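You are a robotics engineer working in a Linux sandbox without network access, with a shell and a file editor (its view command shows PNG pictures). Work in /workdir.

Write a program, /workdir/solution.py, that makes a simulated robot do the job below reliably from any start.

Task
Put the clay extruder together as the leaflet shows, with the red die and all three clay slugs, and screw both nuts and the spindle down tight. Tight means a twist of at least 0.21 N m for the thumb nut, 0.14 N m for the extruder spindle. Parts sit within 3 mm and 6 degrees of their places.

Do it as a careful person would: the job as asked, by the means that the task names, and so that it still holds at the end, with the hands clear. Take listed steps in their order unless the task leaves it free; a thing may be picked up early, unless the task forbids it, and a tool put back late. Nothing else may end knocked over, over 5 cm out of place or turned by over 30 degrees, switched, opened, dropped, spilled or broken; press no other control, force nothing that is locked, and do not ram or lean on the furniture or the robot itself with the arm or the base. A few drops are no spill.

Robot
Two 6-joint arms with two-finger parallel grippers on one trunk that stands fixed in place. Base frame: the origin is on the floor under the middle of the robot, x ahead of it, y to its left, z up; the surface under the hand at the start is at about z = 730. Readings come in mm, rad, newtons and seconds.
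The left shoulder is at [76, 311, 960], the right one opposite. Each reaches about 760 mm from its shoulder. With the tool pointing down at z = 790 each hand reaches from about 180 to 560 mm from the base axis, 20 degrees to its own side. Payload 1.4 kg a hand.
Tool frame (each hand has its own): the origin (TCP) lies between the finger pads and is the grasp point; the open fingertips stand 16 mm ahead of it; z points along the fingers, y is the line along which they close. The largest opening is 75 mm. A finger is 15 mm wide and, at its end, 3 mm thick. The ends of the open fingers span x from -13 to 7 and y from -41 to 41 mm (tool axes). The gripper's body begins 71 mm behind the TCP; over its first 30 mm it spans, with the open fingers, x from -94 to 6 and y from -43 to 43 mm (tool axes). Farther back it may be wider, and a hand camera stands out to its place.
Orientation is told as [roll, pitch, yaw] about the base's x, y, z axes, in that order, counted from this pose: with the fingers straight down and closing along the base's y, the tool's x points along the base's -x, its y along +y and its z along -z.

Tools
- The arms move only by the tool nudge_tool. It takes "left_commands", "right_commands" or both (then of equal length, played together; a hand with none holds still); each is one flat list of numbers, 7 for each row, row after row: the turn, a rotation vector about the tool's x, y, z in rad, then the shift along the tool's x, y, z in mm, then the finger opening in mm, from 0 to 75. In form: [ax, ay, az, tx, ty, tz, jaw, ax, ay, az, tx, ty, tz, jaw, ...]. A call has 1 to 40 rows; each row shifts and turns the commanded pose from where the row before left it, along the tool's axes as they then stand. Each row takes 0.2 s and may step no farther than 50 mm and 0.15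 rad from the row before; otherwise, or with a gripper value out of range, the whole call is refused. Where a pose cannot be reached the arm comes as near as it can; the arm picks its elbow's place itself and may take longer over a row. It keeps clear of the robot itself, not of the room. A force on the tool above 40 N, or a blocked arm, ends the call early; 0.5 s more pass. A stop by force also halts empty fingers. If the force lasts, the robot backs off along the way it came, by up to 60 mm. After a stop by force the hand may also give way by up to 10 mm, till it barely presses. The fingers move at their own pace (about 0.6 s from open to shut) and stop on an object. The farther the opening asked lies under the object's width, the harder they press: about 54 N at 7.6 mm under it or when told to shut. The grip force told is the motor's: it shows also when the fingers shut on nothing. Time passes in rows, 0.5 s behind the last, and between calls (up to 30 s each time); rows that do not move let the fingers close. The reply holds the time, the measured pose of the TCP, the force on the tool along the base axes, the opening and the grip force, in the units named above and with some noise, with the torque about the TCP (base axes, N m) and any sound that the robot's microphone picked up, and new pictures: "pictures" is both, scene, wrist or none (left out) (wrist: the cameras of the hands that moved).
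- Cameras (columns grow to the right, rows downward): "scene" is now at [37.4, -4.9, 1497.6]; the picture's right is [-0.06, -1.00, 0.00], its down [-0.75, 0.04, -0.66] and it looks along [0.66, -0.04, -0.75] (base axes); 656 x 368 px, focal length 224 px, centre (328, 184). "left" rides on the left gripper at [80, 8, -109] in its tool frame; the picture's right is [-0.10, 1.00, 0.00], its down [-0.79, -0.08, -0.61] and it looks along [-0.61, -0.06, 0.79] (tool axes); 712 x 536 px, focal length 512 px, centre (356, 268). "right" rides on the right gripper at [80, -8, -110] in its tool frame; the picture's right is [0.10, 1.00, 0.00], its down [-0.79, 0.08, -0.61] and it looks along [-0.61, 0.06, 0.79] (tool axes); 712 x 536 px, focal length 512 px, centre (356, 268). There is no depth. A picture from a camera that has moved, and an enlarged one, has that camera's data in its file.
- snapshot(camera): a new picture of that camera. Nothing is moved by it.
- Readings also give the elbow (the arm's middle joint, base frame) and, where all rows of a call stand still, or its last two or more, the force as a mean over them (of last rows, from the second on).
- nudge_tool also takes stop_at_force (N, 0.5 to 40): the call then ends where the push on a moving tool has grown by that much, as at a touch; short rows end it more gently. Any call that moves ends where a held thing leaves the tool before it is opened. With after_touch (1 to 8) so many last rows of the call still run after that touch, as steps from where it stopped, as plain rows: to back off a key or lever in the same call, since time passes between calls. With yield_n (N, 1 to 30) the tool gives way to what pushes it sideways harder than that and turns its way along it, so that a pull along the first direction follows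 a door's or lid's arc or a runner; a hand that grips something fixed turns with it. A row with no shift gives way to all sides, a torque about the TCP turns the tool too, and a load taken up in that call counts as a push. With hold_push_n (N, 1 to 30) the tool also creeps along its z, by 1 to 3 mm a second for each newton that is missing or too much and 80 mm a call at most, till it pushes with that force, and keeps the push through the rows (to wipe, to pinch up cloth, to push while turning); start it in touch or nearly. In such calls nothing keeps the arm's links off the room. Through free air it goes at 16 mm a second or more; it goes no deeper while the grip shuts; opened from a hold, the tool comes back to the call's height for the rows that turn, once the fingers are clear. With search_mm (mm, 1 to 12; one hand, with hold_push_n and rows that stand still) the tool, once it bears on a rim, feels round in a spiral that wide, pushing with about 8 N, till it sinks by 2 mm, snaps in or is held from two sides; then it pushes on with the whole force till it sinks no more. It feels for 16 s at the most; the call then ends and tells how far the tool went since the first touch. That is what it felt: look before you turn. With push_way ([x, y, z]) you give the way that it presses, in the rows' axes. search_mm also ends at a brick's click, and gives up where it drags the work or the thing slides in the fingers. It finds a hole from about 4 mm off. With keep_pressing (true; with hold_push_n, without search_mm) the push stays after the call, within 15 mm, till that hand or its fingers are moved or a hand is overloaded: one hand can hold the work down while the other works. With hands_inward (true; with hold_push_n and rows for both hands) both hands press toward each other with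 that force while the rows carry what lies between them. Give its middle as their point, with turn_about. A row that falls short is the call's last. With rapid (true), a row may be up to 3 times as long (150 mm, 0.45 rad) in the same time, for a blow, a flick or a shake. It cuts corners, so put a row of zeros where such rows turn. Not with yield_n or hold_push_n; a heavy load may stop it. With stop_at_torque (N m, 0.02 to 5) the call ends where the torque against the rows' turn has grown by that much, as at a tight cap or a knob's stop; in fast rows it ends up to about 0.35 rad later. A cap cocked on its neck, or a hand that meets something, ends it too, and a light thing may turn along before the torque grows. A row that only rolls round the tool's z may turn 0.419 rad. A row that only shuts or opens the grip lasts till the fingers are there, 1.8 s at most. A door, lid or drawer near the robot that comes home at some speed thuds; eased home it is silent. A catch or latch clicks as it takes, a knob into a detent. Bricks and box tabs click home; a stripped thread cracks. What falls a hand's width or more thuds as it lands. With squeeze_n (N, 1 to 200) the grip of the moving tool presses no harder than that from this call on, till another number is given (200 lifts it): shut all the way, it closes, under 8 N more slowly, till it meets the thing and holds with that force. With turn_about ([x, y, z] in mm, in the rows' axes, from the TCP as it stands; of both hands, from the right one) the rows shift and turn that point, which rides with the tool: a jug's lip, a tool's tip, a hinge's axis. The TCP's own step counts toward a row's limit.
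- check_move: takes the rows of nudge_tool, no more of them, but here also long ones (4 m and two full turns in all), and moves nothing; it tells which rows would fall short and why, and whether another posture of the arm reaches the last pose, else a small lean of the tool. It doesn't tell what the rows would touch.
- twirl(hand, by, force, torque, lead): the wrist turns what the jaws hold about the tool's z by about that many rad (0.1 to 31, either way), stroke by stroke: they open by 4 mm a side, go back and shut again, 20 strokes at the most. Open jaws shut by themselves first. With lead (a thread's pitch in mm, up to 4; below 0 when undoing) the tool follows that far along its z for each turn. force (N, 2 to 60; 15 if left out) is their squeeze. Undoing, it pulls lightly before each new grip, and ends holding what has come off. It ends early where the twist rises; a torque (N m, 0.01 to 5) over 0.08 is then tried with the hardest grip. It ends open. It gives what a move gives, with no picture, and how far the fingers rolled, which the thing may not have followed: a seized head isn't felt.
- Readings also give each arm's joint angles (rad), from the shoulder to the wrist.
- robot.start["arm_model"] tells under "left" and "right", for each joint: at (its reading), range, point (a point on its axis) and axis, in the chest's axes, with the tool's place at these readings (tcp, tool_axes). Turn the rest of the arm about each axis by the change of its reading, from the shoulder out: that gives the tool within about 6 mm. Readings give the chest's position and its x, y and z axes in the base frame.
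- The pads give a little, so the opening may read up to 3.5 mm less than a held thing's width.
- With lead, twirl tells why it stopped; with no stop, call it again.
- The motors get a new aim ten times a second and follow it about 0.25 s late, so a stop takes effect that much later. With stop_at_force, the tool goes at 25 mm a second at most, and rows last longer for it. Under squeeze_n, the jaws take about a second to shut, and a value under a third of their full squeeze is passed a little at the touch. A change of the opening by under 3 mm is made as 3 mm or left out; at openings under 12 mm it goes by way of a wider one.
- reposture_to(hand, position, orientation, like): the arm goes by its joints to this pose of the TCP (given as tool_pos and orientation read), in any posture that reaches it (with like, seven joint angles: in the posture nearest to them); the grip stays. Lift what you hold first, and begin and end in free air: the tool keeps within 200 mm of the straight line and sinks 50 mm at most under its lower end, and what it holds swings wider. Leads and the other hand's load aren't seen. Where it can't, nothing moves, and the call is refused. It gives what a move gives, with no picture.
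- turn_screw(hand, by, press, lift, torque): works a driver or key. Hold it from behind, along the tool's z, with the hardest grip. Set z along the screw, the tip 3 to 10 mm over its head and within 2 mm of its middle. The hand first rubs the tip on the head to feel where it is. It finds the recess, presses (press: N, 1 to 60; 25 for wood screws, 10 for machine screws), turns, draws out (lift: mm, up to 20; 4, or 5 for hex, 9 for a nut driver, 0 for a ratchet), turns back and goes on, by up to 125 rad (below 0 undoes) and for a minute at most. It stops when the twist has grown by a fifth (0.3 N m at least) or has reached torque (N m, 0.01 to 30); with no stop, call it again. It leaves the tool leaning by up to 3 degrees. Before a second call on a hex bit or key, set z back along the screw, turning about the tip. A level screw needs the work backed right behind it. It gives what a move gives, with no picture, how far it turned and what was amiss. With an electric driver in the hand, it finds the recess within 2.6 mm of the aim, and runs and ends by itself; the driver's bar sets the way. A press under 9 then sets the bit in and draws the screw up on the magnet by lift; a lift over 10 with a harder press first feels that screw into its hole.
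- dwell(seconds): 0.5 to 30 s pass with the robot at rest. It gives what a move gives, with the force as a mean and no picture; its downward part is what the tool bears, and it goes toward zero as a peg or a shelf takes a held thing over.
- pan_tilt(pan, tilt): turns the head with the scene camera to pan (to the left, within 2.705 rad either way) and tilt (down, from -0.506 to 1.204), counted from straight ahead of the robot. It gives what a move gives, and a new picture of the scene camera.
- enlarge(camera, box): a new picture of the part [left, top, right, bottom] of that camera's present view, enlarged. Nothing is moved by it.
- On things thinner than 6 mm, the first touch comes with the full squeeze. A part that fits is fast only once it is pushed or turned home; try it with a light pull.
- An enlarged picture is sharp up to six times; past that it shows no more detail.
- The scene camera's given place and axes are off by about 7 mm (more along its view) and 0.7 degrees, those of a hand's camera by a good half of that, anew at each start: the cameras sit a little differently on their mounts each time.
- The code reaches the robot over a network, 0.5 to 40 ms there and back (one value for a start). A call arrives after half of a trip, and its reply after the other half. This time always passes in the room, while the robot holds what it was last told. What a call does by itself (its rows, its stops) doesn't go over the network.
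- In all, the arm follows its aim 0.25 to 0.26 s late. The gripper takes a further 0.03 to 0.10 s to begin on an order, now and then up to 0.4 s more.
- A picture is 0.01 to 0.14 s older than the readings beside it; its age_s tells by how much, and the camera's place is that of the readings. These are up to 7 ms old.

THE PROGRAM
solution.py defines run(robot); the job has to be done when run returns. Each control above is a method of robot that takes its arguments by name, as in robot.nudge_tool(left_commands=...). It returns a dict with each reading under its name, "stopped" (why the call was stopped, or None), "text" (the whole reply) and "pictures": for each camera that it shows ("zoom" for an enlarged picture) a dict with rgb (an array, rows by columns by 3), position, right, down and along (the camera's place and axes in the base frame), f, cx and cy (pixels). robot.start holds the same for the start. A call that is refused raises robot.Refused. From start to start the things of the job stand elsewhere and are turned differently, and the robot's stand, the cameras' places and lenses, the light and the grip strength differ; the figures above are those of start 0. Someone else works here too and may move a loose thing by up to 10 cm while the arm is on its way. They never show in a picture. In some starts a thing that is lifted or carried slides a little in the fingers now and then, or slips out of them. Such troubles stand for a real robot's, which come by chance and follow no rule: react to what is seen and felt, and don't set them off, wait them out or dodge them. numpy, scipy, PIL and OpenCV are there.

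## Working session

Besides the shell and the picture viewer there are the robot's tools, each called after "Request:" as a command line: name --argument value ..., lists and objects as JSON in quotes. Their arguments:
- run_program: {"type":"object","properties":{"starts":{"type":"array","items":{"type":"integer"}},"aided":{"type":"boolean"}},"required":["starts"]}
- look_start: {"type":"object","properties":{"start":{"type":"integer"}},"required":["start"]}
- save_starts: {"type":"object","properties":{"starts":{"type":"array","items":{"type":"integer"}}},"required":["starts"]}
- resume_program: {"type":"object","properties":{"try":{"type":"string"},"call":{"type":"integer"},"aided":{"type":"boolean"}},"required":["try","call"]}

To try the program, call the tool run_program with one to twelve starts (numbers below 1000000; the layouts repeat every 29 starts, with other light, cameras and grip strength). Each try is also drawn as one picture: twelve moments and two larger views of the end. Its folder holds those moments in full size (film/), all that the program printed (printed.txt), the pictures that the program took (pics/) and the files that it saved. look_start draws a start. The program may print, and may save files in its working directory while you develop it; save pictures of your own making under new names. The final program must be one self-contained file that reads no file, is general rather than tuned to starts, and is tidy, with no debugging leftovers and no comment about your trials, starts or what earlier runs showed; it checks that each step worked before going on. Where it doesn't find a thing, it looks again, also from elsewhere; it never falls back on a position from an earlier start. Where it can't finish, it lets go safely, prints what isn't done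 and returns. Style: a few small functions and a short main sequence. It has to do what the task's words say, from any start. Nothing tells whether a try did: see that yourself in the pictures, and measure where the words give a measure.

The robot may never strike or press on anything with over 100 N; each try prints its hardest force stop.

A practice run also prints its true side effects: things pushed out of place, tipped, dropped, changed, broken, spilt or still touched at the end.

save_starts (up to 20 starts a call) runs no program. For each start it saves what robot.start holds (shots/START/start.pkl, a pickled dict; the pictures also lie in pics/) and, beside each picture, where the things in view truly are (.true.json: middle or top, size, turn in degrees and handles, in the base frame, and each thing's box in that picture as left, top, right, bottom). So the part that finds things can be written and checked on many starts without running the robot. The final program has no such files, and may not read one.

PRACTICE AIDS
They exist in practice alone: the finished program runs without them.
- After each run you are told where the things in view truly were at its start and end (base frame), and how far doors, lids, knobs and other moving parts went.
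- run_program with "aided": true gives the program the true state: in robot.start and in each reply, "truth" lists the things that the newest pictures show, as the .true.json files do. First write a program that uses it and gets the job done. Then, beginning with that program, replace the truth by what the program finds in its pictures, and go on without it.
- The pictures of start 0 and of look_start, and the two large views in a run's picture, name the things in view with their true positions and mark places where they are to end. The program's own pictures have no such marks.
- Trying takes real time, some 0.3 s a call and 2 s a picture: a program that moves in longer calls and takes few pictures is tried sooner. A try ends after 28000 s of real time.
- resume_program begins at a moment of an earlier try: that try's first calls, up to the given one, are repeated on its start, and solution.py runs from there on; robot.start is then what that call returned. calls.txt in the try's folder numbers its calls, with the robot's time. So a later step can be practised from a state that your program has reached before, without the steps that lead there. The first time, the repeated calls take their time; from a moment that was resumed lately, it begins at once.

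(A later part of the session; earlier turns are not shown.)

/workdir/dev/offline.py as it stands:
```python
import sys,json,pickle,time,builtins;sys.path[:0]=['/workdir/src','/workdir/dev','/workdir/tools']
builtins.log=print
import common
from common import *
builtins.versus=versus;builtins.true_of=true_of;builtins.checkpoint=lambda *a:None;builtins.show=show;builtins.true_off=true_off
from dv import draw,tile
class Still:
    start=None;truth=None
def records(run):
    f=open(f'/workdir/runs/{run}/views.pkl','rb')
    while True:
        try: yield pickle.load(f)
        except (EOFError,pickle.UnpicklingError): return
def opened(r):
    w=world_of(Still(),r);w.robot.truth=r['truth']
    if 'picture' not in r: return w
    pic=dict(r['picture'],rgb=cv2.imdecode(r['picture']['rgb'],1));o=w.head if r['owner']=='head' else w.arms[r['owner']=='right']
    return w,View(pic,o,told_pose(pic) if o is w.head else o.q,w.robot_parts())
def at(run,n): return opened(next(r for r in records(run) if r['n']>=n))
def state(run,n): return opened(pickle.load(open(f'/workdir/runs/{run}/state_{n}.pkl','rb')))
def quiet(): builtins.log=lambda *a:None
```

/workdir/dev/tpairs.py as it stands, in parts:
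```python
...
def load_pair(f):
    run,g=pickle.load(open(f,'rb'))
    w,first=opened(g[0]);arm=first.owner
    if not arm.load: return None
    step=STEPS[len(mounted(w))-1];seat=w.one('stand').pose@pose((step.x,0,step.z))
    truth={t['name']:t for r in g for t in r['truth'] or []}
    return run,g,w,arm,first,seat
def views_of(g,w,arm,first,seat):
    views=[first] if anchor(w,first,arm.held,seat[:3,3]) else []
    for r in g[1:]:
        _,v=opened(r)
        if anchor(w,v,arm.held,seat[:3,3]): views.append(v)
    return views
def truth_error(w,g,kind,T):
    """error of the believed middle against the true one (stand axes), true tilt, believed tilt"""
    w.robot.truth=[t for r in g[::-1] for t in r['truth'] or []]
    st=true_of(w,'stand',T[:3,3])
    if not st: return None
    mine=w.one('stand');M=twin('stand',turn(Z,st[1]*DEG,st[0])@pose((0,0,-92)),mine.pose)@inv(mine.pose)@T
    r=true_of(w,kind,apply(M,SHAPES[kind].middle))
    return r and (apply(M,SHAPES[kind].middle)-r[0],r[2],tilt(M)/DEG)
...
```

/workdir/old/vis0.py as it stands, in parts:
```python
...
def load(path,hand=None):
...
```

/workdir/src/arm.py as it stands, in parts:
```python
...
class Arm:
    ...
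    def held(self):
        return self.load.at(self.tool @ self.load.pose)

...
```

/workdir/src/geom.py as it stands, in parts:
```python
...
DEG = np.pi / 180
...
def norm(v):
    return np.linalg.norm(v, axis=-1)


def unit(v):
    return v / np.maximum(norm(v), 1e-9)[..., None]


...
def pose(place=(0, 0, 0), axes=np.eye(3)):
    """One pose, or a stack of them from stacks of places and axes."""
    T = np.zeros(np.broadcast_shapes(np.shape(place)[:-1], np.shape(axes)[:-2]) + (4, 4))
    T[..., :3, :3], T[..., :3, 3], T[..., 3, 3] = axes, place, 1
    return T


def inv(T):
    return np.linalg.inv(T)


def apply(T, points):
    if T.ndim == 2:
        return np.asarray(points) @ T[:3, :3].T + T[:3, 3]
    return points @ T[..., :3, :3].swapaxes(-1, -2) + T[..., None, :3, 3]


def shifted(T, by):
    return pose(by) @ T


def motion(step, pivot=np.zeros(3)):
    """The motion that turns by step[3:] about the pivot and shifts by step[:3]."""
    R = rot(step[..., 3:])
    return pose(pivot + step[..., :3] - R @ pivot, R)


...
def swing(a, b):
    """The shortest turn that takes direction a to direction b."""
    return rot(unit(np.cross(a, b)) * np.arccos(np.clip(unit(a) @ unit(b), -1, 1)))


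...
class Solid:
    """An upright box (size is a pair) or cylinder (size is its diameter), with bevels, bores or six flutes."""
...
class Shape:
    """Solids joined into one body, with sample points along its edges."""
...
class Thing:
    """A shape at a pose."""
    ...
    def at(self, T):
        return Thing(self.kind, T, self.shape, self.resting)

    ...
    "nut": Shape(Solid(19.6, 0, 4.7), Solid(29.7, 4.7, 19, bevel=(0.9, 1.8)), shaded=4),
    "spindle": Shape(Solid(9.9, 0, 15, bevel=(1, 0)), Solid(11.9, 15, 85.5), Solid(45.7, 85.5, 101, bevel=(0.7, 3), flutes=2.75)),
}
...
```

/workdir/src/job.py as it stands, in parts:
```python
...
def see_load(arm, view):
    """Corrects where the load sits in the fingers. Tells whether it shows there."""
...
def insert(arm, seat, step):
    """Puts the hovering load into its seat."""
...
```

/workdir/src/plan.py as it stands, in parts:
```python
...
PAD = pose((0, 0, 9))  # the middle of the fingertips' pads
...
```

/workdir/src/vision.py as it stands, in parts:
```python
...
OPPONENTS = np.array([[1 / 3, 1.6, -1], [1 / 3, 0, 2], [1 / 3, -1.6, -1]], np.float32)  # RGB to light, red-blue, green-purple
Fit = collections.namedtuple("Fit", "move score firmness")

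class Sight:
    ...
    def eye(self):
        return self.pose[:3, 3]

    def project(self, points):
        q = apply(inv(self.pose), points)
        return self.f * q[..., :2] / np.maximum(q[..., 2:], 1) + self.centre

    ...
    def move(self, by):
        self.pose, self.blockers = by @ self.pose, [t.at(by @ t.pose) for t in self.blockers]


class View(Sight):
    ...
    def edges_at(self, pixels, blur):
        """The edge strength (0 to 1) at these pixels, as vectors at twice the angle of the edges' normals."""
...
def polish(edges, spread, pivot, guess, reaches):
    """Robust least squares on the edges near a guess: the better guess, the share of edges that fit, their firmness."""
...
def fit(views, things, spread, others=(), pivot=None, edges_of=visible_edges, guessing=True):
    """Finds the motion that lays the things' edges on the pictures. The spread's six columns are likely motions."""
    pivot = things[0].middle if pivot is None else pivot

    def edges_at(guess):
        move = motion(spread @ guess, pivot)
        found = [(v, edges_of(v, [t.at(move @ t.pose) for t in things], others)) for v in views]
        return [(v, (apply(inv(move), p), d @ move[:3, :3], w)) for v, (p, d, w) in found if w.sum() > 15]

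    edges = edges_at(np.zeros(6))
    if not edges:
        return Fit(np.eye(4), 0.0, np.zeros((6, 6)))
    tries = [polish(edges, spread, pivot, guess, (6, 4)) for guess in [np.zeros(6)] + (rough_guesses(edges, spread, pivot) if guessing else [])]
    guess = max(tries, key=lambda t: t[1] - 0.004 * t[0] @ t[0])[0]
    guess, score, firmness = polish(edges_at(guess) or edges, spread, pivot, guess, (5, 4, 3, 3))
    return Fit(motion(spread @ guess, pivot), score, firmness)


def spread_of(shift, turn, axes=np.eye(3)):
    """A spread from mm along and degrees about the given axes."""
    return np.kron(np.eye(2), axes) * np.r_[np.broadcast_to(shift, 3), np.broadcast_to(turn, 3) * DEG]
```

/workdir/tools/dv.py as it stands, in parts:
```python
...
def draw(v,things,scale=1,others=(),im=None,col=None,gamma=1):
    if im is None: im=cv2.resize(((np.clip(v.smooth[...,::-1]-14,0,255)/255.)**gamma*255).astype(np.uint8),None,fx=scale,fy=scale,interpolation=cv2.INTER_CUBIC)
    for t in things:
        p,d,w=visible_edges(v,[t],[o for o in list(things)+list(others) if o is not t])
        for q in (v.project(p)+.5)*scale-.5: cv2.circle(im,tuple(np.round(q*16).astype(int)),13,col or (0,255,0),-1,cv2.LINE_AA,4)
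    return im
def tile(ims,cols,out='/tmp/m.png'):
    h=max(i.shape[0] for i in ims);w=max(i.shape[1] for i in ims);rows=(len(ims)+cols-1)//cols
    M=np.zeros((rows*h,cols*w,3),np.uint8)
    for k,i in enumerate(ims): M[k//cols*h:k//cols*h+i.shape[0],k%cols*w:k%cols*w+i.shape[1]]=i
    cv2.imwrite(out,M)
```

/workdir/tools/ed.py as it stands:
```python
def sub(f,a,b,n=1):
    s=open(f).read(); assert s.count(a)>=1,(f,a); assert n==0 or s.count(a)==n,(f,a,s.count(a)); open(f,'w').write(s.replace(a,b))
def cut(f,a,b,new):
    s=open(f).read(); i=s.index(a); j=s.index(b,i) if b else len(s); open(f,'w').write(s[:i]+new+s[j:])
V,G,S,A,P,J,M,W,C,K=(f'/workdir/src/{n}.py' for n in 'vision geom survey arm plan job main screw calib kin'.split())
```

View /tmp/m.png

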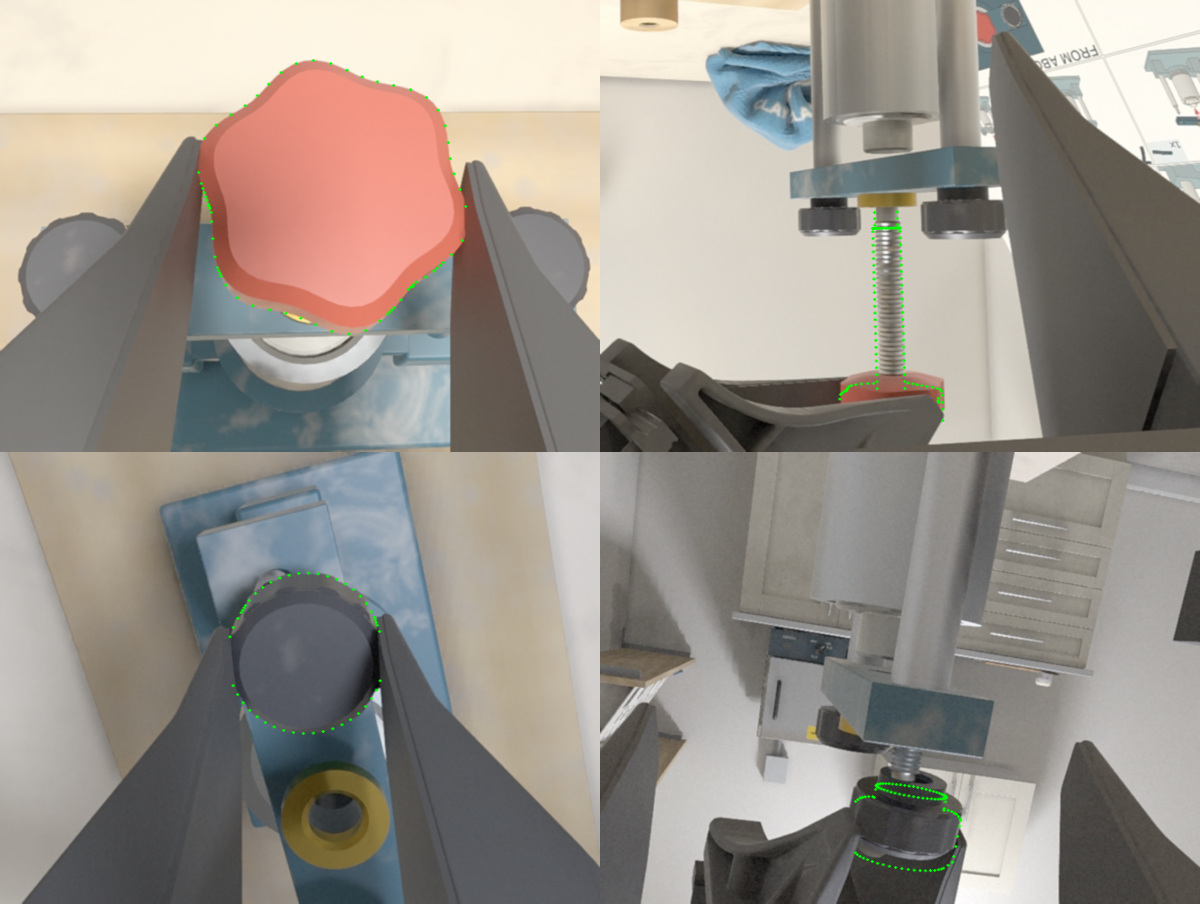

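```bash
cd /workdir && cat > dev/tp2.py <<'EOF'
import sys;sys.path.insert(0,'/workdir/dev')
from tpairs import *
quiet()
for name in sys.argv[1:]:
    run,g,w,arm,first,seat=load_pair(f'/tmp/pairs/{name}.pkl')
    views=views_of(g,w,arm,first,seat)
    tool=first.pose@inv(arm.mount);pad,held=(tool@PAD)[:3,3],arm.load.at(tool@arm.load.pose);axes=tool[:3,:3]
    print(name)
    for bev in (0,0.25):
      eo=functools.partial(visible_edges,bevels=bev)
      for vs in (views[:1],views[1:],views):
        row=''
        for sw in (0,-20,20,-45,45):
            M=motion(np.r_[0,0,0,axes[:,1]*sw*DEG],pad);t0=time.process_time()
            f=fit(vs,[held.at(M@held.pose)],spread_of([5,1,5],[1,8,1],axes),w.things,pivot=pad,edges_of=eo)
            e=truth_error(w,g,held.kind,f.move@M@held.pose)
            row+=f' | {f.score:.2f} d{norm(e[0]):4.1f} t{e[2]:3.0f}'
        print('  ',bev,len(vs),row,'true',e[1],f'{time.process_time()-t0:.2f}s')
EOF
export OMP_NUM_THREADS=1; python dev/tp2.py 034_start13_0263 034_start13_0298 034_start1_0205 034_start1_0228 034_start1_0303 > /tmp/a.txt & python dev/tp2.py 034_start24_0209 034_start24_0487 034_start15_0423 034_start15_0420 033_start2_0538 034_start15_0723 > /tmp/b.txt; wait; cat /tmp/a.txt /tmp/b.txt
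```

```text
034_start13_0263
   0 1  | 0.73 d 1.4 t 17 | 0.79 d 1.6 t 18 | 0.99 d 1.3 t 17 | 0.57 d 3.1 t 23 | 0.99 d 1.4 t 17 true 17 0.12s
   0 1  | 0.90 d 0.5 t 17 | 0.44 d 4.6 t 20 | 0.91 d 0.8 t 17 | 0.49 d 1.3 t 41 | 0.88 d 1.0 t 18 true 17 0.11s
   0 2  | 0.91 d 1.3 t 17 | 0.55 d 2.3 t 17 | 0.91 d 1.3 t 17 | 0.50 d 2.2 t 24 | 0.91 d 1.3 t 17 true 17 0.22s
   0.25 1  | 0.72 d 1.4 t 16 | 0.73 d 1.5 t 17 | 0.94 d 1.3 t 17 | 0.63 d 1.7 t 21 | 0.94 d 1.4 t 17 true 17 0.13s
   0.25 1  | 0.91 d 0.5 t 17 | 0.47 d 2.2 t  4 | 0.92 d 0.6 t 17 | 0.45 d 1.3 t 41 | 0.89 d 0.6 t 17 true 17 0.12s
   0.25 2  | 0.89 d 1.3 t 17 | 0.56 d 1.5 t 18 | 0.89 d 1.3 t 17 | 0.46 d 2.2 t 24 | 0.89 d 1.3 t 17 true 17 0.22s
034_start13_0298
   0 1  | 0.97 d 1.2 t 14 | 0.79 d 1.6 t 20 | 0.98 d 1.2 t 14 | 0.73 d 5.1 t 26 | 0.74 d 1.2 t 20 true 14 0.11s
   0 1  | 0.89 d 0.7 t 14 | 0.45 d 3.9 t 26 | 0.90 d 0.7 t 15 | 0.50 d 1.0 t 43 | 0.46 d 3.2 t 30 true 14 0.10s
   0 2  | 0.91 d 1.2 t 14 | 0.58 d 1.6 t 20 | 0.92 d 1.2 t 14 | 0.50 d 1.4 t 43 | 0.91 d 1.2 t 15 true 14 0.21s
   0.25 1  | 0.93 d 1.2 t 14 | 0.77 d 1.6 t 19 | 0.91 d 1.2 t 15 | 0.68 d 4.3 t 23 | 0.71 d 1.2 t 20 true 14 0.11s
   0.25 1  | 0.89 d 0.7 t 14 | 0.89 d 0.7 t 14 | 0.89 d 0.7 t 15 | 0.44 d 1.2 t 43 | 0.33 d20.4 t 40 true 14 0.11s
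   0.25 2  | 0.90 d 1.2 t 14 | 0.56 d 1.5 t 20 | 0.90 d 1.2 t 14 | 0.49 d 1.8 t 40 | 0.89 d 1.2 t 15 true 14 0.22s
034_start1_0205
   0 1  | 0.73 d 1.3 t  1 | 0.66 d10.3 t 28 | 0.97 d 1.0 t 23 | 0.58 d 7.0 t 32 | 0.97 d 1.1 t 23 true 23 0.11s
   0 1  | 0.78 d 0.5 t 21 | 0.42 d 5.6 t 20 | 0.81 d 0.6 t 23 | 0.42 d 0.8 t 36 | 0.74 d 0.8 t 23 true 23 0.11s
   0 2  | 0.55 d 1.9 t 12 | 0.52 d 4.0 t  4 | 0.88 d 1.0 t 22 | 0.60 d 1.3 t 32 | 0.88 d 1.0 t 22 true 23 0.21s
   0.25 1  | 0.57 d10.4 t  2 | 0.64 d 5.4 t 19 | 0.94 d 1.0 t 23 | 0.64 d 4.0 t 30 | 0.93 d 1.0 t 23 true 23 0.12s
   0.25 1  | 0.83 d 0.4 t 22 | 0.41 d 5.6 t 20 | 0.85 d 0.4 t 23 | 0.54 d 7.9 t 63 | 0.83 d 0.6 t 23 true 23 0.12s
   0.25 2  | 0.50 d 4.0 t  5 | 0.46 d 6.0 t 20 | 0.87 d 0.9 t 22 | 0.57 d 1.4 t 32 | 0.87 d 0.9 t 23 true 23 0.22s
034_start1_0228
   0 1  | 0.59 d 2.6 t  3 | 0.51 d 9.2 t 14 | 0.61 d 1.8 t  6 | 0.45 d 8.0 t 38 | 0.96 d 0.9 t 50 true 50 0.11s
   0 1  | 0.47 d 6.2 t  2 | 0.45 d 0.4 t  6 | 0.78 d 0.3 t 48 | 0.33 d14.1 t 47 | 0.82 d 0.3 t 49 true 50 0.11s
   0 2  | 0.56 d 0.2 t  6 | 0.57 d 0.5 t  6 | 0.45 d 5.7 t  6 | 0.50 d10.1 t 38 | 0.74 d 1.0 t 50 true 50 0.23s
   0.25 1  | 0.59 d 2.3 t  2 | 0.55 d 5.6 t 18 | 0.55 d 2.7 t 19 | 0.51 d 7.5 t 40 | 0.89 d 0.9 t 50 true 50 0.11s
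   0.25 1  | 0.47 d 0.2 t  6 | 0.46 d 0.4 t  8 | 0.74 d 0.3 t 49 | 0.35 d14.0 t 47 | 0.85 d 0.3 t 49 true 50 0.11s
   0.25 2  | 0.54 d 0.5 t  6 | 0.55 d 0.5 t  8 | 0.43 d 5.8 t  6 | 0.49 d 9.9 t 38 | 0.71 d 1.0 t 50 true 50 0.23s
034_start1_0303
   0 1  | 0.64 d 7.7 t  2 | 0.65 d 9.9 t 14 | 0.62 d 4.2 t 22 | 0.41 d11.0 t 35 | 0.82 d 8.2 t 34 true 42 0.13s
   0 1  | 0.70 d10.1 t  8 | 0.66 d 8.9 t  8 | 0.53 d 6.1 t  7 | 0.59 d 9.5 t 45 | 0.56 d 1.6 t 39 true 42 0.11s
   0 2  | 0.58 d 8.0 t  7 | 0.58 d 6.0 t 20 | 0.56 d 7.7 t  5 | 0.52 d 8.0 t 52 | 0.59 d 1.1 t 43 true 42 0.22s
   0.25 1  | 0.63 d 7.7 t  2 | 0.58 d12.5 t 16 | 0.62 d 5.1 t 23 | 0.62 d10.4 t 22 | 0.73 d 1.2 t 43 true 42 0.12s
   0.25 1  | 0.69 d10.0 t  8 | 0.45 d 5.8 t 24 | 0.42 d 6.6 t 12 | 0.54 d 9.9 t 46 | 0.56 d14.3 t 51 true 42 0.11s
   0.25 2  | 0.57 d 8.0 t  6 | 0.48 d10.2 t  5 | 0.55 d 7.6 t  5 | 0.53 d 8.5 t 44 | 0.61 d 1.2 t 41 true 42 0.21s
034_start24_0209
   0 1  | 0.99 d 1.4 t 18 | 0.71 d 2.0 t 20 | 0.99 d 1.5 t 18 | 0.57 d 4.6 t 39 | 0.99 d 1.5 t 18 true 18 0.12s
   0 1  | 0.81 d 0.7 t 19 | 0.58 d 1.7 t 34 | 0.78 d 0.9 t 19 | 0.58 d 1.3 t 42 | 0.73 d 1.2 t 20 true 18 0.11s
   0 2  | 0.81 d 1.3 t 18 | 0.59 d 3.1 t 37 | 0.81 d 1.3 t 18 | 0.54 d 1.2 t 41 | 0.80 d 1.3 t 19 true 18 0.21s
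   0.25 1  | 0.97 d 1.4 t 18 | 0.64 d 2.0 t 20 | 0.97 d 1.5 t 18 | 0.55 d 5.5 t 27 | 0.96 d 1.5 t 18 true 18 0.13s
   0.25 1  | 0.80 d 0.7 t 19 | 0.55 d 1.8 t 34 | 0.78 d 0.7 t 19 | 0.54 d 1.0 t 40 | 0.70 d 1.1 t 20 true 18 0.12s
   0.25 2  | 0.82 d 1.3 t 18 | 0.46 d 4.9 t 22 | 0.82 d 1.3 t 18 | 0.53 d 3.6 t 49 | 0.81 d 1.3 t 18 true 18 0.22s
034_start24_0487
   0 1  | 0.94 d 9.6 t  3 | 0.24 d 9.5 t 22 | 0.33 d 6.1 t 22 | 0.23 d12.1 t 50 | 0.15 d 4.8 t 54 true 5 0.12s
   0 1  | 0.89 d 0.5 t  5 | 0.88 d 0.5 t  5 | 0.89 d 0.5 t  5 | 0.35 d10.0 t 47 | 0.41 d12.0 t 31 true 5 0.12s
   0 2  | 0.82 d 0.6 t  5 | 0.82 d 0.6 t  5 | 0.82 d 0.6 t  5 | 0.28 d10.1 t 47 | 0.34 d 5.4 t 52 true 5 0.22s
   0.25 1  | 0.94 d 9.6 t  3 | 0.46 d13.2 t  9 | 0.33 d 6.1 t 22 | 0.24 d13.3 t 52 | 0.15 d 4.8 t 54 true 5 0.12s
   0.25 1  | 0.88 d 0.5 t  5 | 0.88 d 0.5 t  5 | 0.88 d 0.5 t  5 | 0.35 d10.0 t 47 | 0.40 d 8.3 t 42 true 5 0.12s
   0.25 2  | 0.82 d 0.6 t  5 | 0.57 d 3.8 t  2 | 0.82 d 0.6 t  5 | 0.27 d10.0 t 47 | 0.35 d 5.5 t 52 true 5 0.22s
034_start15_0423
   0 1  | 0.92 d19.0 t  6 | 0.68 d26.2 t  1 | 0.74 d24.4 t 19 | 0.48 d14.6 t 49 | 0.74 d17.1 t 31 true 2 0.12s
   0 1  | 0.95 d 1.1 t  3 | 0.95 d 1.0 t  3 | 0.95 d 1.0 t  3 | 0.28 d17.2 t 49 | 0.40 d16.5 t 64 true 2 0.12s
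   0 2  | 0.91 d 0.8 t  3 | 0.89 d 1.1 t  3 | 0.91 d 0.8 t  3 | 0.39 d17.1 t 52 | 0.48 d18.8 t 28 true 2 0.22s
   0.25 1  | 0.92 d19.0 t  6 | 0.68 d24.4 t  2 | 0.74 d24.4 t 19 | 0.52 d17.6 t 53 | 0.74 d17.1 t 31 true 2 0.12s
   0.25 1  | 0.95 d 1.1 t  3 | 0.95 d 1.0 t  3 | 0.95 d 1.0 t  3 | 0.29 d14.1 t 51 | 0.40 d16.5 t 64 true 2 0.12s
   0.25 2  | 0.91 d 0.8 t  3 | 0.87 d 1.1 t  3 | 0.90 d 0.8 t  3 | 0.36 d17.5 t 48 | 0.49 d18.8 t 28 true 2 0.26s
034_start15_0420
   0 1  | 0.71 d16.8 t 14 | 0.61 d10.1 t 20 | 0.62 d10.6 t  6 | 0.50 d13.5 t 46 | 0.60 d 2.8 t 36 true 4 0.12s
   0 1  | 0.96 d 1.1 t  4 | 0.96 d 1.1 t  4 | 0.96 d 1.1 t  4 | 0.35 d 3.3 t 53 | 0.29 d11.3 t 47 true 4 0.12s
   0 2  | 0.89 d 1.2 t  4 | 0.76 d 1.0 t  4 | 0.69 d 1.3 t  5 | 0.41 d 8.5 t 55 | 0.43 d 3.6 t 37 true 4 0.23s
   0.25 1  | 0.71 d16.8 t 14 | 0.71 d10.6 t 13 | 0.62 d10.6 t  6 | 0.55 d15.3 t 62 | 0.60 d 2.8 t 36 true 4 0.11s
   0.25 1  | 0.96 d 1.1 t  4 | 0.95 d 1.1 t  4 | 0.95 d 1.1 t  4 | 0.37 d 3.4 t 53 | 0.30 d11.1 t 47 true 4 0.13s
   0.25 2  | 0.89 d 1.1 t  4 | 0.76 d 1.0 t  4 | 0.70 d 1.3 t  5 | 0.42 d 8.5 t 55 | 0.48 d 6.7 t 46 true 4 0.23s
033_start2_0538
   0 1  | 0.99 d17.9 t  0 | 0.99 d17.9 t 12 | 0.96 d18.0 t  1 | 0.72 d11.7 t 33 | 0.63 d18.0 t 32 true 6 0.11s
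   0 1  | 0.75 d 1.3 t  4 | 0.75 d 2.1 t  3 | 0.35 d 2.6 t  7 | 0.53 d 4.9 t 43 | 0.63 d 9.0 t 50 true 6 0.11s
   0 2  | 0.55 d18.0 t  0 | 0.51 d16.5 t 16 | 0.48 d19.5 t  4 | 0.42 d 7.0 t 28 | 0.47 d 2.2 t 40 true 6 0.22s
   0.25 1  | 0.86 d17.9 t  0 | 0.86 d17.9 t 12 | 0.84 d17.9 t  1 | 0.78 d17.8 t 15 | 0.56 d17.0 t 33 true 6 0.11s
   0.25 1  | 0.71 d 2.2 t  3 | 0.70 d 0.9 t  5 | 0.40 d 5.6 t 36 | 0.21 d20.0 t 45 | 0.61 d 9.4 t 47 true 6 0.12s
   0.25 2  | 0.49 d18.1 t  0 | 0.67 d 0.4 t  5 | 0.48 d18.0 t  2 | 0.43 d 6.7 t 18 | 0.44 d 2.2 t 37 true 6 0.24s
034_start15_0723
   0 1  | 0.84 d 5.3 t  3 | 0.77 d 7.3 t 21 | 0.77 d 4.4 t 16 | 0.76 d 4.9 t 46 | 0.56 d 7.8 t 39 true 7 0.12s
   0 1  | 0.74 d 1.6 t  5 | 0.72 d 4.2 t 12 | 0.76 d 1.3 t  6 | 0.69 d 3.1 t 43 | 0.69 d 7.3 t 43 true 7 0.13s
   0 2  | 0.74 d 1.4 t  6 | 0.64 d 2.2 t 23 | 0.77 d 1.4 t  7 | 0.58 d 1.4 t 42 | 0.63 d 7.3 t 42 true 7 0.23s
   0.25 1  | 0.81 d 2.4 t  8 | 0.71 d 7.5 t 21 | 0.82 d 2.6 t  9 | 0.63 d 1.3 t 47 | 0.58 d10.3 t 33 true 7 0.11s
   0.25 1  | 0.73 d 1.7 t  5 | 0.70 d 4.2 t 12 | 0.73 d 1.3 t  6 | 0.67 d 3.0 t 42 | 0.68 d 7.4 t 42 true 7 0.12s
   0.25 2  | 0.75 d 1.4 t  7 | 0.64 d 5.0 t 16 | 0.77 d 1.4 t  7 | 0.57 d 0.9 t 45 | 0.61 d 7.3 t 42 true 7 0.22s
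```

```bash
cd /workdir && PYTHONPATH=tools python - <<'EOF'
from ed import *
sub(V,'"move score firmness")','"move score firmness length")')
sub(V,'return Fit(np.eye(4), 0.0, np.zeros((6, 6)))','return Fit(np.eye(4), 0.0, np.zeros((6, 6)), 0.0)')
sub(V,'''    guess, score, firmness = polish(edges_at(guess) or edges, spread, pivot, guess, (5, 4, 3, 3))
    return Fit(motion(spread @ guess, pivot), score, firmness)''','''    edges = edges_at(guess) or edges
    guess, score, firmness = polish(edges, spread, pivot, guess, (5, 4, 3, 3))
    return Fit(motion(spread @ guess, pivot), score, firmness, sum(weights.sum() for _, (*_, weights) in edges))''')
EOF
cat > dev/tp3.py <<'EOF'
import sys;sys.path.insert(0,'/workdir/dev')
from tpairs import *
import copy
quiet()
def fit_load(views, held, tool, others, bev=0.0, doubt=0.1, enough=0.85):
    pad, axes, found = (tool @ PAD)[:3, 3], tool[:3, :3], []
    eo=functools.partial(visible_edges,bevels=bev)
    for slide, swivel in [(2, 0), (6, 0), (6, -20), (6, 20), (6, -45), (6, 45)]:
        start = motion(np.r_[0, 0, 0, axes[:, 1] * swivel * DEG], pad) @ held.pose
        r = fit(views, [held.at(start)], spread_of([slide, 0.8, slide], [0.7, 1.4 * slide, 0.7], axes), others, pivot=pad, edges_of=eo)
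        found.append(((r.score - 0.3 - doubt * (slide > 2)) * r.length ** 0.5, r.score, r.move @ start))
        if found[0][1] > enough: break
    return max(found, key=lambda f: f[0])[1:]
def variant(name,views,first,held,tool,w):
    bev=.25 if 'b' in name else 0
    if 'S' in name:
        s,T=fit_load([first],held,tool,w.things,bev,0.1,0.8)
        if s>.35: held=held.at(T)
    views=[copy.copy(v) for v in views]
    if 'D' in name and views[0].owner is first.owner:
        ray=unit(held.middle-first.eye)
        r=fit(views[1:],[held],spread_of([1,1,6],1,swing(Z,ray)),w.things)
        d=(apply(r.move,held.middle)-held.middle)@ray
        if r.score>.5:
            views[0].move(pose(d*ray));held=held.at(shifted(held.pose,d*ray));tool=shifted(tool,d*ray)
    return fit_load(views,held,tool,w.things,bev,0.05 if 'l' in name else 0.1)
out={}
for f in sorted(glob.glob('/tmp/pairs/*.pkl'))[int(sys.argv[1])::2]:
    x=load_pair(f)
    if not x: continue
    run,g,w,arm,first,seat=x
    if run=='034_start1' and 330<g[0]['n']<460: continue
    views=views_of(g,w,arm,first,seat)
    if len(views)<2: continue
    tool=first.pose@inv(arm.mount);held=arm.load.at(tool@arm.load.pose)
    for name in sys.argv[2:]:
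        s,T=variant(name,views,first,held,tool,w)
        out[f,name]=(held.kind,s,truth_error(w,g,held.kind,T))
pickle.dump(out,open(f'/tmp/var{sys.argv[1]}.pkl','wb'))
EOF
cat > dev/tp3s.py <<'EOF'
import pickle,numpy as np,sys
np.set_printoptions(suppress=True,precision=1)
o={**pickle.load(open('/tmp/var0.pkl','rb')),**pickle.load(open('/tmp/var1.pkl','rb'))}
names=list(dict.fromkeys(n for f,n in o))
for k in 'die barrel slug piston yoke nut spindle'.split():
    for n in names:
        r=[(f,v) for (f,m),v in sorted(o.items()) if v[0]==k and v[2] and m==n]
        e=np.array([v[2][0] for f,v in r]);s=np.array([v[1] for f,v in r]);t=np.array([abs(v[2][1]-v[2][2]) for f,v in r])
        bad=[f[13:-4].replace('_start','/')+f'({np.abs(v[2][0]).max():.0f},{abs(v[2][1]-v[2][2]):.0f})' for f,v in r if np.abs(v[2][0]).max()>2.5 or abs(v[2][1]-v[2][2])>4]
        print(k,n,len(r),'score',np.percentile(s,[0,10,50]).round(2).tolist(),'p90',np.percentile(abs(e),90,axis=0),round(np.percentile(t,90),1),len(bad),' '.join(bad[:7]))
EOF
export OMP_NUM_THREADS=1; time (python dev/tp3.py 0 S SD SDb & python dev/tp3.py 1 S SD SDb; wait); python dev/tp3s.py
```

```text
Still running in the background as job /tmp/bash_jobs.1000/4ac03ea8913d (pid 9628).
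```

```bash
cd /workdir && grep -h -o -i ".\{60\}left the tool.\{80\}" runs/03*/log.txt | head -5; grep -h -o -i -E "\| [^|]*(reach|short)[^|]*" runs/034*/log.txt | sed -E 's/[0-9.]+/N/g' | cut -c1-160 | sort | uniq -c | sort -rn | head; grep -h -o -i -E "(sound|heard|microphone)[^|\[]*" runs/034*/log.txt | sed -E 's/[0-9.]+/N/g'| sort | uniq -c | head
```

```text
] o=26.9 g=0.0 stopped in row 6 (left hand): the held thing left the tool; the commanded pose is now the measured one stopped in row 6 (left hand): the h
6] o=9.5 g=0.1 stopped in row 6 (left hand): the held thing left the tool; the commanded pose is now the measured one stopped in row 6 (left hand): the h
] o=0.0 g=0.0 stopped in row 5 (right hand): the held thing left the tool; the commanded pose is now the measured one stopped in row 5 (right hand): the 
```

```bash
cat /tmp/bash_jobs.1000/4ac03ea8913d/stdout /tmp/bash_jobs.1000/4ac03ea8913d/stderr; cd /workdir; grep -h "stopped in" runs/03[34]*/log.txt | sed -E 's/.*(stopped in[^|]*)\|?.*/\1/; s/[0-9.]+/N/g' | cut -c1-200 | sort | uniq -c | sort -rn | head
```

```text
die S 30 score [0.78, 0.82, 0.91] p90 [0.5 0.6 0.6] 1.0 0 
die SD 30 score [0.78, 0.82, 0.92] p90 [0.4 0.6 0.6] 1.0 0 
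die SDb 30 score [0.77, 0.82, 0.9] p90 [0.5 0.6 0.6] 0.7 0 
barrel S 35 score [0.75, 0.83, 0.89] p90 [0.6 0.6 0.4] 0.4 0 
barrel SD 35 score [0.75, 0.82, 0.9] p90 [0.6 0.7 0.5] 0.4 0 
barrel SDb 35 score [0.75, 0.82, 0.9] p90 [0.6 0.7 0.5] 0.4 0 
slug S 137 score [0.52, 0.74, 0.88] p90 [1.1 1.4 0.6] 1.5 7 4/14_0335(6,60) 4/14_0339(23,41) 4/14_0343(3,91) 4/1_0231(2,47) 4/1_0238(3,45) 4/1_0318(8,37) 4/1_0330(7,45)
slug SD 137 score [0.52, 0.74, 0.88] p90 [1.  1.4 0.6] 1.8 7 4/14_0335(6,60) 4/14_0339(23,41) 4/14_0343(3,91) 4/1_0231(2,47) 4/1_0238(3,46) 4/1_0318(8,37) 4/1_0330(7,45)
slug SDb 137 score [0.5, 0.69, 0.86] p90 [1.  1.3 0.7] 1.4 6 4/14_0335(1,93) 4/14_0339(2,89) 4/14_0343(2,92) 4/1_0231(2,47) 4/1_0238(3,46) 4/1_0321(8,39)
piston S 20 score [0.66, 0.72, 0.83] p90 [1.1 1.3 1. ] 1.7 1 3/2_0419(15,38)
piston SD 20 score [0.66, 0.68, 0.82] p90 [1.  1.3 1. ] 1.9 1 3/2_0419(15,38)
piston SDb 20 score [0.67, 0.7, 0.81] p90 [1.  1.  0.9] 1.1 0 
yoke S 41 score [0.45, 0.74, 0.86] p90 [1.4 0.7 0.6] 0.8 2 4/15_0426(19,4) 4/15_0429(28,1)
yoke SD 41 score [0.45, 0.74, 0.86] p90 [1.4 0.7 0.6] 0.8 2 4/15_0426(19,4) 4/15_0429(28,1)
yoke SDb 41 score [0.46, 0.74, 0.86] p90 [1.6 0.8 0.6] 0.6 3 4/15_0423(19,4) 4/15_0429(6,0) 4/24_0468(8,0)
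nut S 60 score [0.55, 0.63, 0.73] p90 [ 1.6  2.2 18. ] 4.8 20 3/22_0388(19,3) 3/22_0395(19,5) 3/2_0538(18,6) 3/2_0542(18,6) 3/2_0547(18,6) 4/11_0445(1,5) 4/15_0670(3,5)
nut SD 60 score [0.6, 0.68, 0.75] p90 [1.6 1.9 2.6] 5.1 12 3/22_0388(35,2) 3/22_0395(34,5) 3/2_0538(0,5) 3/2_0542(2,5) 3/2_0547(18,6) 4/11_0445(1,5) 4/15_0670(2,5)
nut SDb 60 score [0.57, 0.66, 0.72] p90 [1.6 1.9 2.2] 4.9 11 3/22_0388(35,2) 3/22_0395(18,4) 3/2_0538(0,5) 3/2_0542(2,6) 3/2_0547(18,6) 4/15_0670(2,5) 4/15_0678(3,5)
spindle S 23 score [0.46, 0.56, 0.66] p90 [2.  1.4 5.6] 0.8 11 3/22_0722(12,22) 4/7_0809(6,1) 4/7_0820(6,0) 4/7_0824(5,0) 4/7_0831(6,0) 4/7_0834(5,0) 4/7_0841(5,0)
spindle SD 23 score [0.46, 0.56, 0.66] p90 [1.7 1.4 5.6] 0.9 7 3/22_0722(12,22) 4/7_0820(6,0) 4/7_0831(6,0) 4/7_0841(5,0) 4/7_0852(6,0) 4/7_0855(5,0) 4/7_0861(6,0)
spindle SDb 23 score [0.47, 0.61, 0.66] p90 [1.7 1.3 5.6] 0.5 8 4/7_0820(6,0) 4/7_0824(5,0) 4/7_0831(6,0) 4/7_0841(6,0) 4/7_0844(5,0) 4/7_0852(6,0) 4/7_0855(5,0)

real	10m47.578s
user	20m27.235s
sys	0m38.993s
     42 stopped in row N (left hand): the torque grew by the amount asked; the commanded pose is now the measured one [Ns]
     19 stopped in row N (right hand): the torque grew by the amount asked; the commanded pose is now the measured one [Ns]
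      2 stopped in row N (left hand): the held thing left the tool; the commanded pose is now the measured one [Ns]
      1 stopped in row N (right hand): the held thing left the tool; the commanded pose is now the measured one [Ns]
      1 stopped in row N (left hand): the held thing left the tool; the commanded pose is now the measured one
      1 stopped in row N (left hand): the force on the tool passed its limit at N N (the readings are from after the stop); the commanded pose is now the measured one [Ns]
      1 stopped in row N (left hand): the force on the tool passed its limit at N N (the readings are from after the stop); the commanded pose is now the measured one
      1 stopped in row N (left hand): it sank and bears again, or is held from two sides; the commanded pose is now the measured one [Ns]
```

```bash
cd /workdir && cat > dev/tp4.py <<'EOF'
import sys;sys.path.insert(0,'/workdir/dev')
from tpairs import *
quiet();ims=[]
for name in sys.argv[1:]:
    run,g,w,arm,first,seat=load_pair(f'/tmp/pairs/{name}.pkl')
    views=views_of(g,w,arm,first,seat)
    tool=first.pose@inv(arm.mount);pad,held=(tool@PAD)[:3,3],arm.load.at(tool@arm.load.pose)
    e=truth_error(w,g,held.kind,held.pose);print(name,e, (inv(arm.load.pose)@PAD)[:3,3])
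    for v in views:
        print('  ',' '.join(f"{dz}:{fit([v],[held.at(shifted(held.pose,(dz-e[0][2])*Z))],spread_of([.7,.7,.01],.3),w.things,guessing=False).score:.2f}" for dz in np.arange(-3,7,1)))
    T=shifted(held.pose,-e[0][2]*Z);v=views[1]
    T=fit([v],[held.at(T)],spread_of([.7,.7,.01],.3),w.things,guessing=False).move@T
    im=draw(v,[held.at(T)],2,w.things,gamma=.6);p=(v.project(held.points)*2).astype(int);lo=np.maximum(p.min(0)-30,0);hi=p.max(0)+30
    ims.append(im[lo[1]:hi[1],lo[0]:hi[0]])
tile(ims,3)
EOF
OMP_NUM_THREADS=1 python dev/tp4.py 034_start7_0820 034_start5_0794 033_start22_0722; grep -E "load|FETCH spin|held" runs/034_start7/log.txt | grep -A8 "FETCH spin" | head -24 | cut -c1-170
```

```text
034_start7_0820 (array([-1.51,  0.82,  5.68]), 0, np.float64(0.17100805144039835)) [-0.23  0.83 93.48]
   -3:0.55 -2:0.61 -1:0.65 0:0.66 1:0.69 2:0.72 3:0.69 4:0.73 5:0.91 6:0.96
   -3:0.35 -2:0.31 -1:0.33 0:0.40 1:0.43 2:0.35 3:0.46 4:0.42 5:0.36 6:0.42
034_start5_0794 (array([ 0.76, -1.  ,  0.45]), 0, np.float64(1.4286951628166722)) [-0.19  0.08 93.64]
   -3:0.40 -2:0.40 -1:0.50 0:0.58 1:0.56 2:0.42 3:0.42 4:0.42 5:0.42 6:0.39
   -3:0.53 -2:0.38 -1:0.39 0:0.46 1:0.67 2:0.40 3:0.45 4:0.45 5:0.44 6:0.39
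033_start22_0722 (array([ 2.64,  2.3 , -0.26]), 0, np.float64(0.6768420300582763)) [-0.6   2.63 92.66]
   -3:0.51 -2:0.52 -1:0.54 0:0.58 1:0.54 2:0.51 3:0.50 4:0.54 5:0.55 6:0.55
   -3:0.24 -2:0.28 -1:0.29 0:0.35 1:0.25 2:0.26 3:0.28 4:0.25 5:0.26 6:0.25
FETCH spindle [ 433.6 -263.8  744.4] tilt 79 TRUE d[-6.4 -0.8 -0.6] tilt 78 right 0.78 55.0 pitch -50 roll 0 False
  load 0.97 [-0.25 -0.03  1.16 -3.02 -0.75  2.86]
  held spindle [ 430.  -264.1  773.5] tilt 78 TRUE d[-8.  -1.1  1.5] tilt 78
  load 0.98 [ 0.06 -0.02 -0.15  0.03  0.13  0.04]
  load 0.98 [-0.04  0.    0.04 -0.01  0.14  0.  ]
  load2 0.63 [ 0.05 -0.01 -0.09 -0.03  0.44  0.01] OFF [ 0.61 22.11  0.65] TRUE [ 1.   0.  16.5] yaw 161.0 tilt 0 stand ([420.0, 115.0, 834.0], -90.0, 0)
  load 0.97 [-0.   -0.   -0.01  0.03  0.2  -0.01]
  load2 0.67 [ 0.01  0.   -0.   -0.13 -0.18 -0.16] OFF [0.68 5.2  0.07] TRUE [ 1.  -1.  -0.5] yaw 161.0 tilt 0 stand ([420.0, 115.0, 834.0], -90.0, 0)
  load 0.96 [ 0.   -0.01  0.01  0.13  1.18 -0.05]
--
FETCH spindle [422.2 -52.9 757.4] tilt 79 TRUE d[-7.8  2.1  0.4] tilt 78 left 0.99 55.0 pitch -60 roll 0 False
  load 0.56 [-1.16 -0.48  2.11  0.26 -1.03  0.43]
  held spindle [423.2 -53.6 786.4] tilt 79 TRUE d[-5.8 -1.6  1.4] tilt 78
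  load 0.83 [  0.25   0.65  -2.75 -12.71   0.86   7.59]
  load 0.88 [ 0.03  0.01 -0.18 -0.66  0.02  0.32]
  load 0.88 [-0.02 -0.02 -0.01 -0.32  0.06  0.16]
  load2 0.71 [-0.49 -0.14  0.77 -0.15 -0.18  0.01] OFF [ 3.24 16.96  0.82] TRUE [ 5.   1.  16.5] yaw 159.0 tilt 1 stand ([420.0, 115.0, 834.0], -90.0, 0)
  load 0.91 [ 0.    0.01  0.02 -0.24 -0.01  0.09]
  load2 0.73 [-0.16  0.    0.27 -0.08 -0.04  0.05] OFF [ 3.45 18.42  0.45] TRUE [ 3.   2.  18.5] yaw 159.0 tilt 0 stand ([420.0, 115.0, 834.0], -90.0, 0)
```

View /tmp/m.png

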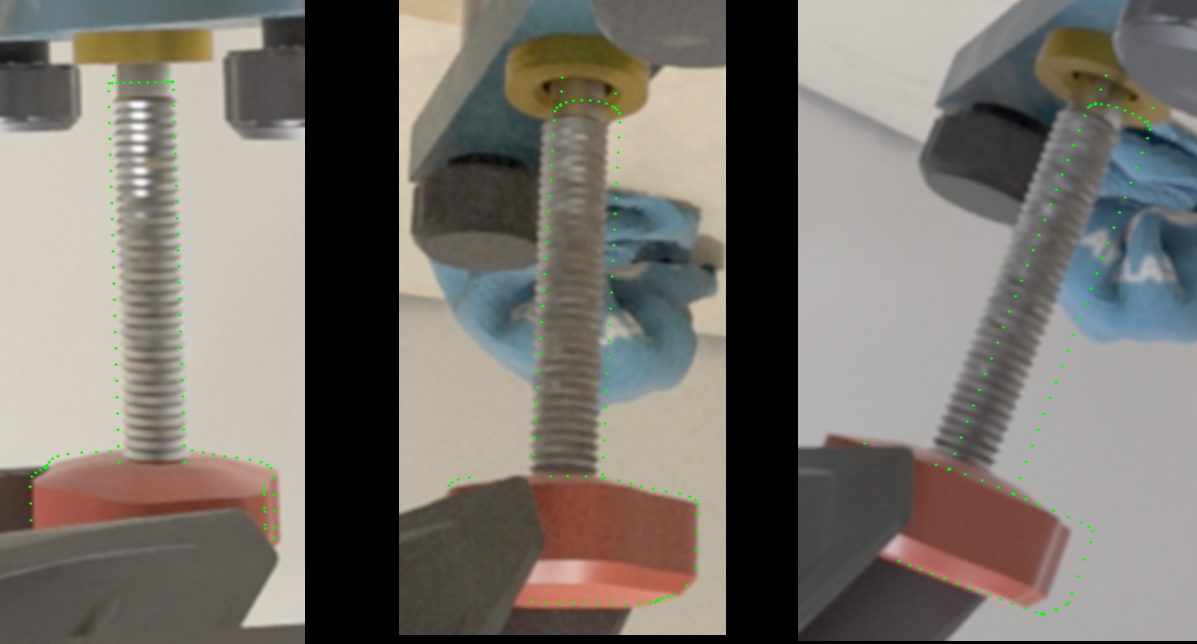

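```bash
cd /workdir && cat > dev/tp5.py <<'EOF'
import sys;sys.path.insert(0,'/workdir/dev')
from tpairs import *
quiet();data=[]
base={**pickle.load(open('/tmp/base0.pkl','rb')),**pickle.load(open('/tmp/base1.pkl','rb'))}
for f in sorted(f for f,v in base.items() if v[0]=='spindle'):
    run,g,w,arm,first,seat=load_pair(f)
    if run=='034_start7' and g[0]['n'] not in (809,820,912,917): continue
    views=views_of(g,w,arm,first,seat)
    tool=first.pose@inv(arm.mount);held=arm.load.at(tool@arm.load.pose)
    e=truth_error(w,g,held.kind,held.pose)
    if e: data.append((w,views[1],shifted(held.pose,-e[0][2]*Z)))
print(len(data))
def trial(pil,step,thr,low,bev):
    sh=Shape(Solid(pil, 0, step, bevel=(1, 0)), Solid(thr, step, low), Solid(45.7, low, 101, bevel=(bev, 3), flutes=2.75))
    s=[fit([v],[Thing('spindle',T,sh,False)],spread_of([2,2,1],[1,1,10]),w.things).score for w,v,T in data]
    print(pil,step,thr,low,bev,round(np.mean(s),3),np.round(s,2),flush=True)
if sys.argv[1]=='0':
    for thr in (11.9,11.4,11,10.6,10.2): trial(9.9,15,thr,85.5,.7)
    for pil in (9.5,9.1): trial(pil,17,11,85.5,.7)
else:
    for step in (16,17,18): trial(9.9,step,11,85.5,.7)
    for low,bev in ((85,.7),(86,.7),(86.5,.7),(85.5,1.5),(85,2)): trial(9.9,17,11,low,bev)
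EOF
export OMP_NUM_THREADS=1; python dev/tp5.py 0 > /tmp/a.txt & python dev/tp5.py 1 > /tmp/b.txt; wait; cat /tmp/a.txt /tmp/b.txt
```

```text
13
9.9 15 11.9 85.5 0.7 0.672 [0.71 0.77 0.71 0.89 0.74 0.76 0.58 0.48 0.82 0.55 0.52 0.6  0.62]
9.9 15 11.4 85.5 0.7 0.742 [0.83 0.82 0.77 0.86 0.68 0.72 0.64 0.77 0.84 0.63 0.58 0.75 0.75]
9.9 15 11 85.5 0.7 0.783 [0.8  0.79 0.82 0.78 0.78 0.8  0.77 0.79 0.76 0.8  0.73 0.78 0.79]
9.9 15 10.6 85.5 0.7 0.771 [0.69 0.67 0.8  0.71 0.79 0.84 0.8  0.81 0.78 0.85 0.81 0.74 0.73]
9.9 15 10.2 85.5 0.7 0.721 [0.56 0.6  0.78 0.7  0.75 0.75 0.75 0.81 0.78 0.82 0.77 0.67 0.64]
9.5 17 11 85.5 0.7 0.815 [0.85 0.81 0.81 0.79 0.81 0.88 0.79 0.85 0.77 0.83 0.81 0.79 0.8 ]
9.1 17 11 85.5 0.7 0.796 [0.82 0.81 0.79 0.78 0.77 0.85 0.77 0.81 0.77 0.8  0.8  0.8  0.79]
13
9.9 16 11 85.5 0.7 0.794 [0.83 0.79 0.77 0.79 0.79 0.86 0.81 0.82 0.77 0.81 0.75 0.77 0.77]
9.9 17 11 85.5 0.7 0.813 [0.83 0.8  0.82 0.8  0.78 0.89 0.79 0.87 0.76 0.83 0.81 0.79 0.81]
9.9 18 11 85.5 0.7 0.812 [0.85 0.79 0.8  0.81 0.8  0.85 0.81 0.82 0.77 0.87 0.79 0.8  0.81]
9.9 17 11 85 0.7 0.806 [0.84 0.82 0.79 0.79 0.77 0.87 0.78 0.88 0.74 0.86 0.78 0.77 0.78]
9.9 17 11 86 0.7 0.804 [0.83 0.74 0.81 0.79 0.76 0.87 0.79 0.86 0.8  0.8  0.82 0.78 0.8 ]
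9.9 17 11 86.5 0.7 0.777 [0.83 0.67 0.79 0.73 0.77 0.86 0.8  0.85 0.76 0.76 0.79 0.74 0.76]
9.9 17 11 85.5 1.5 0.801 [0.83 0.7  0.8  0.75 0.79 0.88 0.79 0.87 0.79 0.81 0.81 0.8  0.81]
9.9 17 11 85 2 0.8 [0.83 0.73 0.8  0.74 0.8  0.89 0.78 0.88 0.75 0.82 0.8  0.79 0.8 ]
```

```bash
cd /workdir && PYTHONPATH=tools python - <<'EOF'
from ed import *
sub(G,'Solid(9.9, 0, 15, bevel=(1, 0)), Solid(11.9, 15, 85.5)','Solid(9.6, 0, 17.3, bevel=(1, 0)), Solid(10.9, 17.3, 85.5)')
EOF
cat > dev/tp6.py <<'EOF'
import sys;sys.path.insert(0,'/workdir/dev')
from tpairs import *
quiet();data=[];kind=sys.argv[1]
base={**pickle.load(open('/tmp/base0.pkl','rb')),**pickle.load(open('/tmp/base1.pkl','rb'))}
fs=sorted(f for f,v in base.items() if v[0]==kind and v[2] and np.abs(v[2][0]).max()<2 and abs(v[2][1]-v[2][2])<2.5)
for f in fs[::max(len(fs)//12,1)]:
    run,g,w,arm,first,seat=load_pair(f)
    see_load(arm,first);views=views_of(g,w,arm,first,seat)
    tool=first.pose@inv(arm.mount);held=arm.load.at(tool@arm.load.pose)
    T=fit(views,[held],spread_of(2,[0.7,2,0.7],tool[:3,:3]),w.things).move@held.pose
    for v in views: v.edge_maps={};data.append((w,v,T))
print(len(data))
if kind=='nut':
    p=dict(d1=19.6,h1=4.7,d2=29.7,h2=19,b0=.9,b1=1.8);mk=lambda d1,h1,d2,h2,b0,b1:Shape(Solid(d1,0,h1),Solid(d2,h1,h2,bevel=(b0,b1)))
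else:
    p=dict(d1=39,h1=10,a0=1,a1=1,d2=22,h2=23,b1=1);mk=lambda d1,h1,a0,a1,d2,h2,b1:Shape(Solid(d1,0,h1,bevel=(a0,a1)),Solid(d2,h1,h2,bevel=(0,b1)))
def sc(p):
    sh=mk(**p);return np.array([fit([v],[Thing(kind,T,sh,False)],spread_of(.7,1),w.things,guessing=False).score for w,v,T in data])
best=sc(p);print(best.mean(),best.round(2))
for rnd in range(2):
    for k in p:
        for d in (.4,-.4):
            while True:
                q=dict(p);q[k]=max(round(q[k]+d,1),0);s=sc(q)
                if s.mean()<=best.mean()+.001: break
                p,best=q,s
    print(p,best.mean(),best.round(2),flush=True)
EOF
export OMP_NUM_THREADS=1; time (python dev/tp6.py nut > /tmp/a.txt & python dev/tp6.py piston > /tmp/b.txt; wait); cat /tmp/a.txt /tmp/b.txt
```

```text
24
0.7627258214159113 [0.79 0.77 0.69 0.74 0.68 0.76 0.68 0.81 0.87 0.69 0.86 0.75 0.82 0.79 0.85 0.62 0.85 0.68 0.73 0.62 0.9  0.77 0.84 0.73]
{'d1': 18.8, 'h1': 4.7, 'd2': 30.5, 'h2': 18.6, 'b0': 0.9, 'b1': 1.8} 0.8436619396355333 [0.92 0.81 0.85 0.75 0.92 0.84 0.74 0.9  0.93 0.87 0.91 0.87 0.94 0.88 0.97 0.68 0.95 0.8  0.72 0.64 0.9  0.73 0.91 0.83]
{'d1': 18.8, 'h1': 4.7, 'd2': 30.5, 'h2': 18.6, 'b0': 0.9, 'b1': 1.8} 0.8436619396355333 [0.92 0.81 0.85 0.75 0.92 0.84 0.74 0.9  0.93 0.87 0.91 0.87 0.94 0.88 0.97 0.68 0.95 0.8  0.72 0.64 0.9  0.73 0.91 0.83]
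38
0.8740499381162455 [0.95 0.9  0.93 0.76 0.9  0.73 0.95 0.81 0.88 0.9  0.96 0.93 0.86 0.97 0.95 0.65 0.92 0.78 0.97 0.78 0.94 0.85 0.98 0.82 0.93 0.85 0.98 0.83 0.94 0.74 0.95 0.77 0.85 0.8  0.88 0.79 0.89 0.93]
{'d1': 39, 'h1': 10, 'a0': 1.4, 'a1': 1, 'd2': 22, 'h2': 23, 'b1': 1} 0.8838337426497852 [0.95 0.93 0.93 0.76 0.9  0.83 0.96 0.81 0.88 0.9  0.97 0.92 0.88 0.97 0.96 0.64 0.93 0.78 0.97 0.81 0.94 0.85 0.97 0.89 0.93 0.86 0.98 0.86 0.91 0.74 0.95 0.79 0.86 0.8  0.9  0.87 0.89 0.94]
{'d1': 39, 'h1': 10, 'a0': 1.4, 'a1': 1, 'd2': 22, 'h2': 23, 'b1': 1} 0.8838337426497852 [0.95 0.93 0.93 0.76 0.9  0.83 0.96 0.81 0.88 0.9  0.97 0.92 0.88 0.97 0.96 0.64 0.93 0.78 0.97 0.81 0.94 0.85 0.97 0.89 0.93 0.86 0.98 0.86 0.91 0.74 0.95 0.79 0.86 0.8  0.9  0.87 0.89 0.94]
real	0m31.498s
user	0m48.813s
sys	0m1.793s
```

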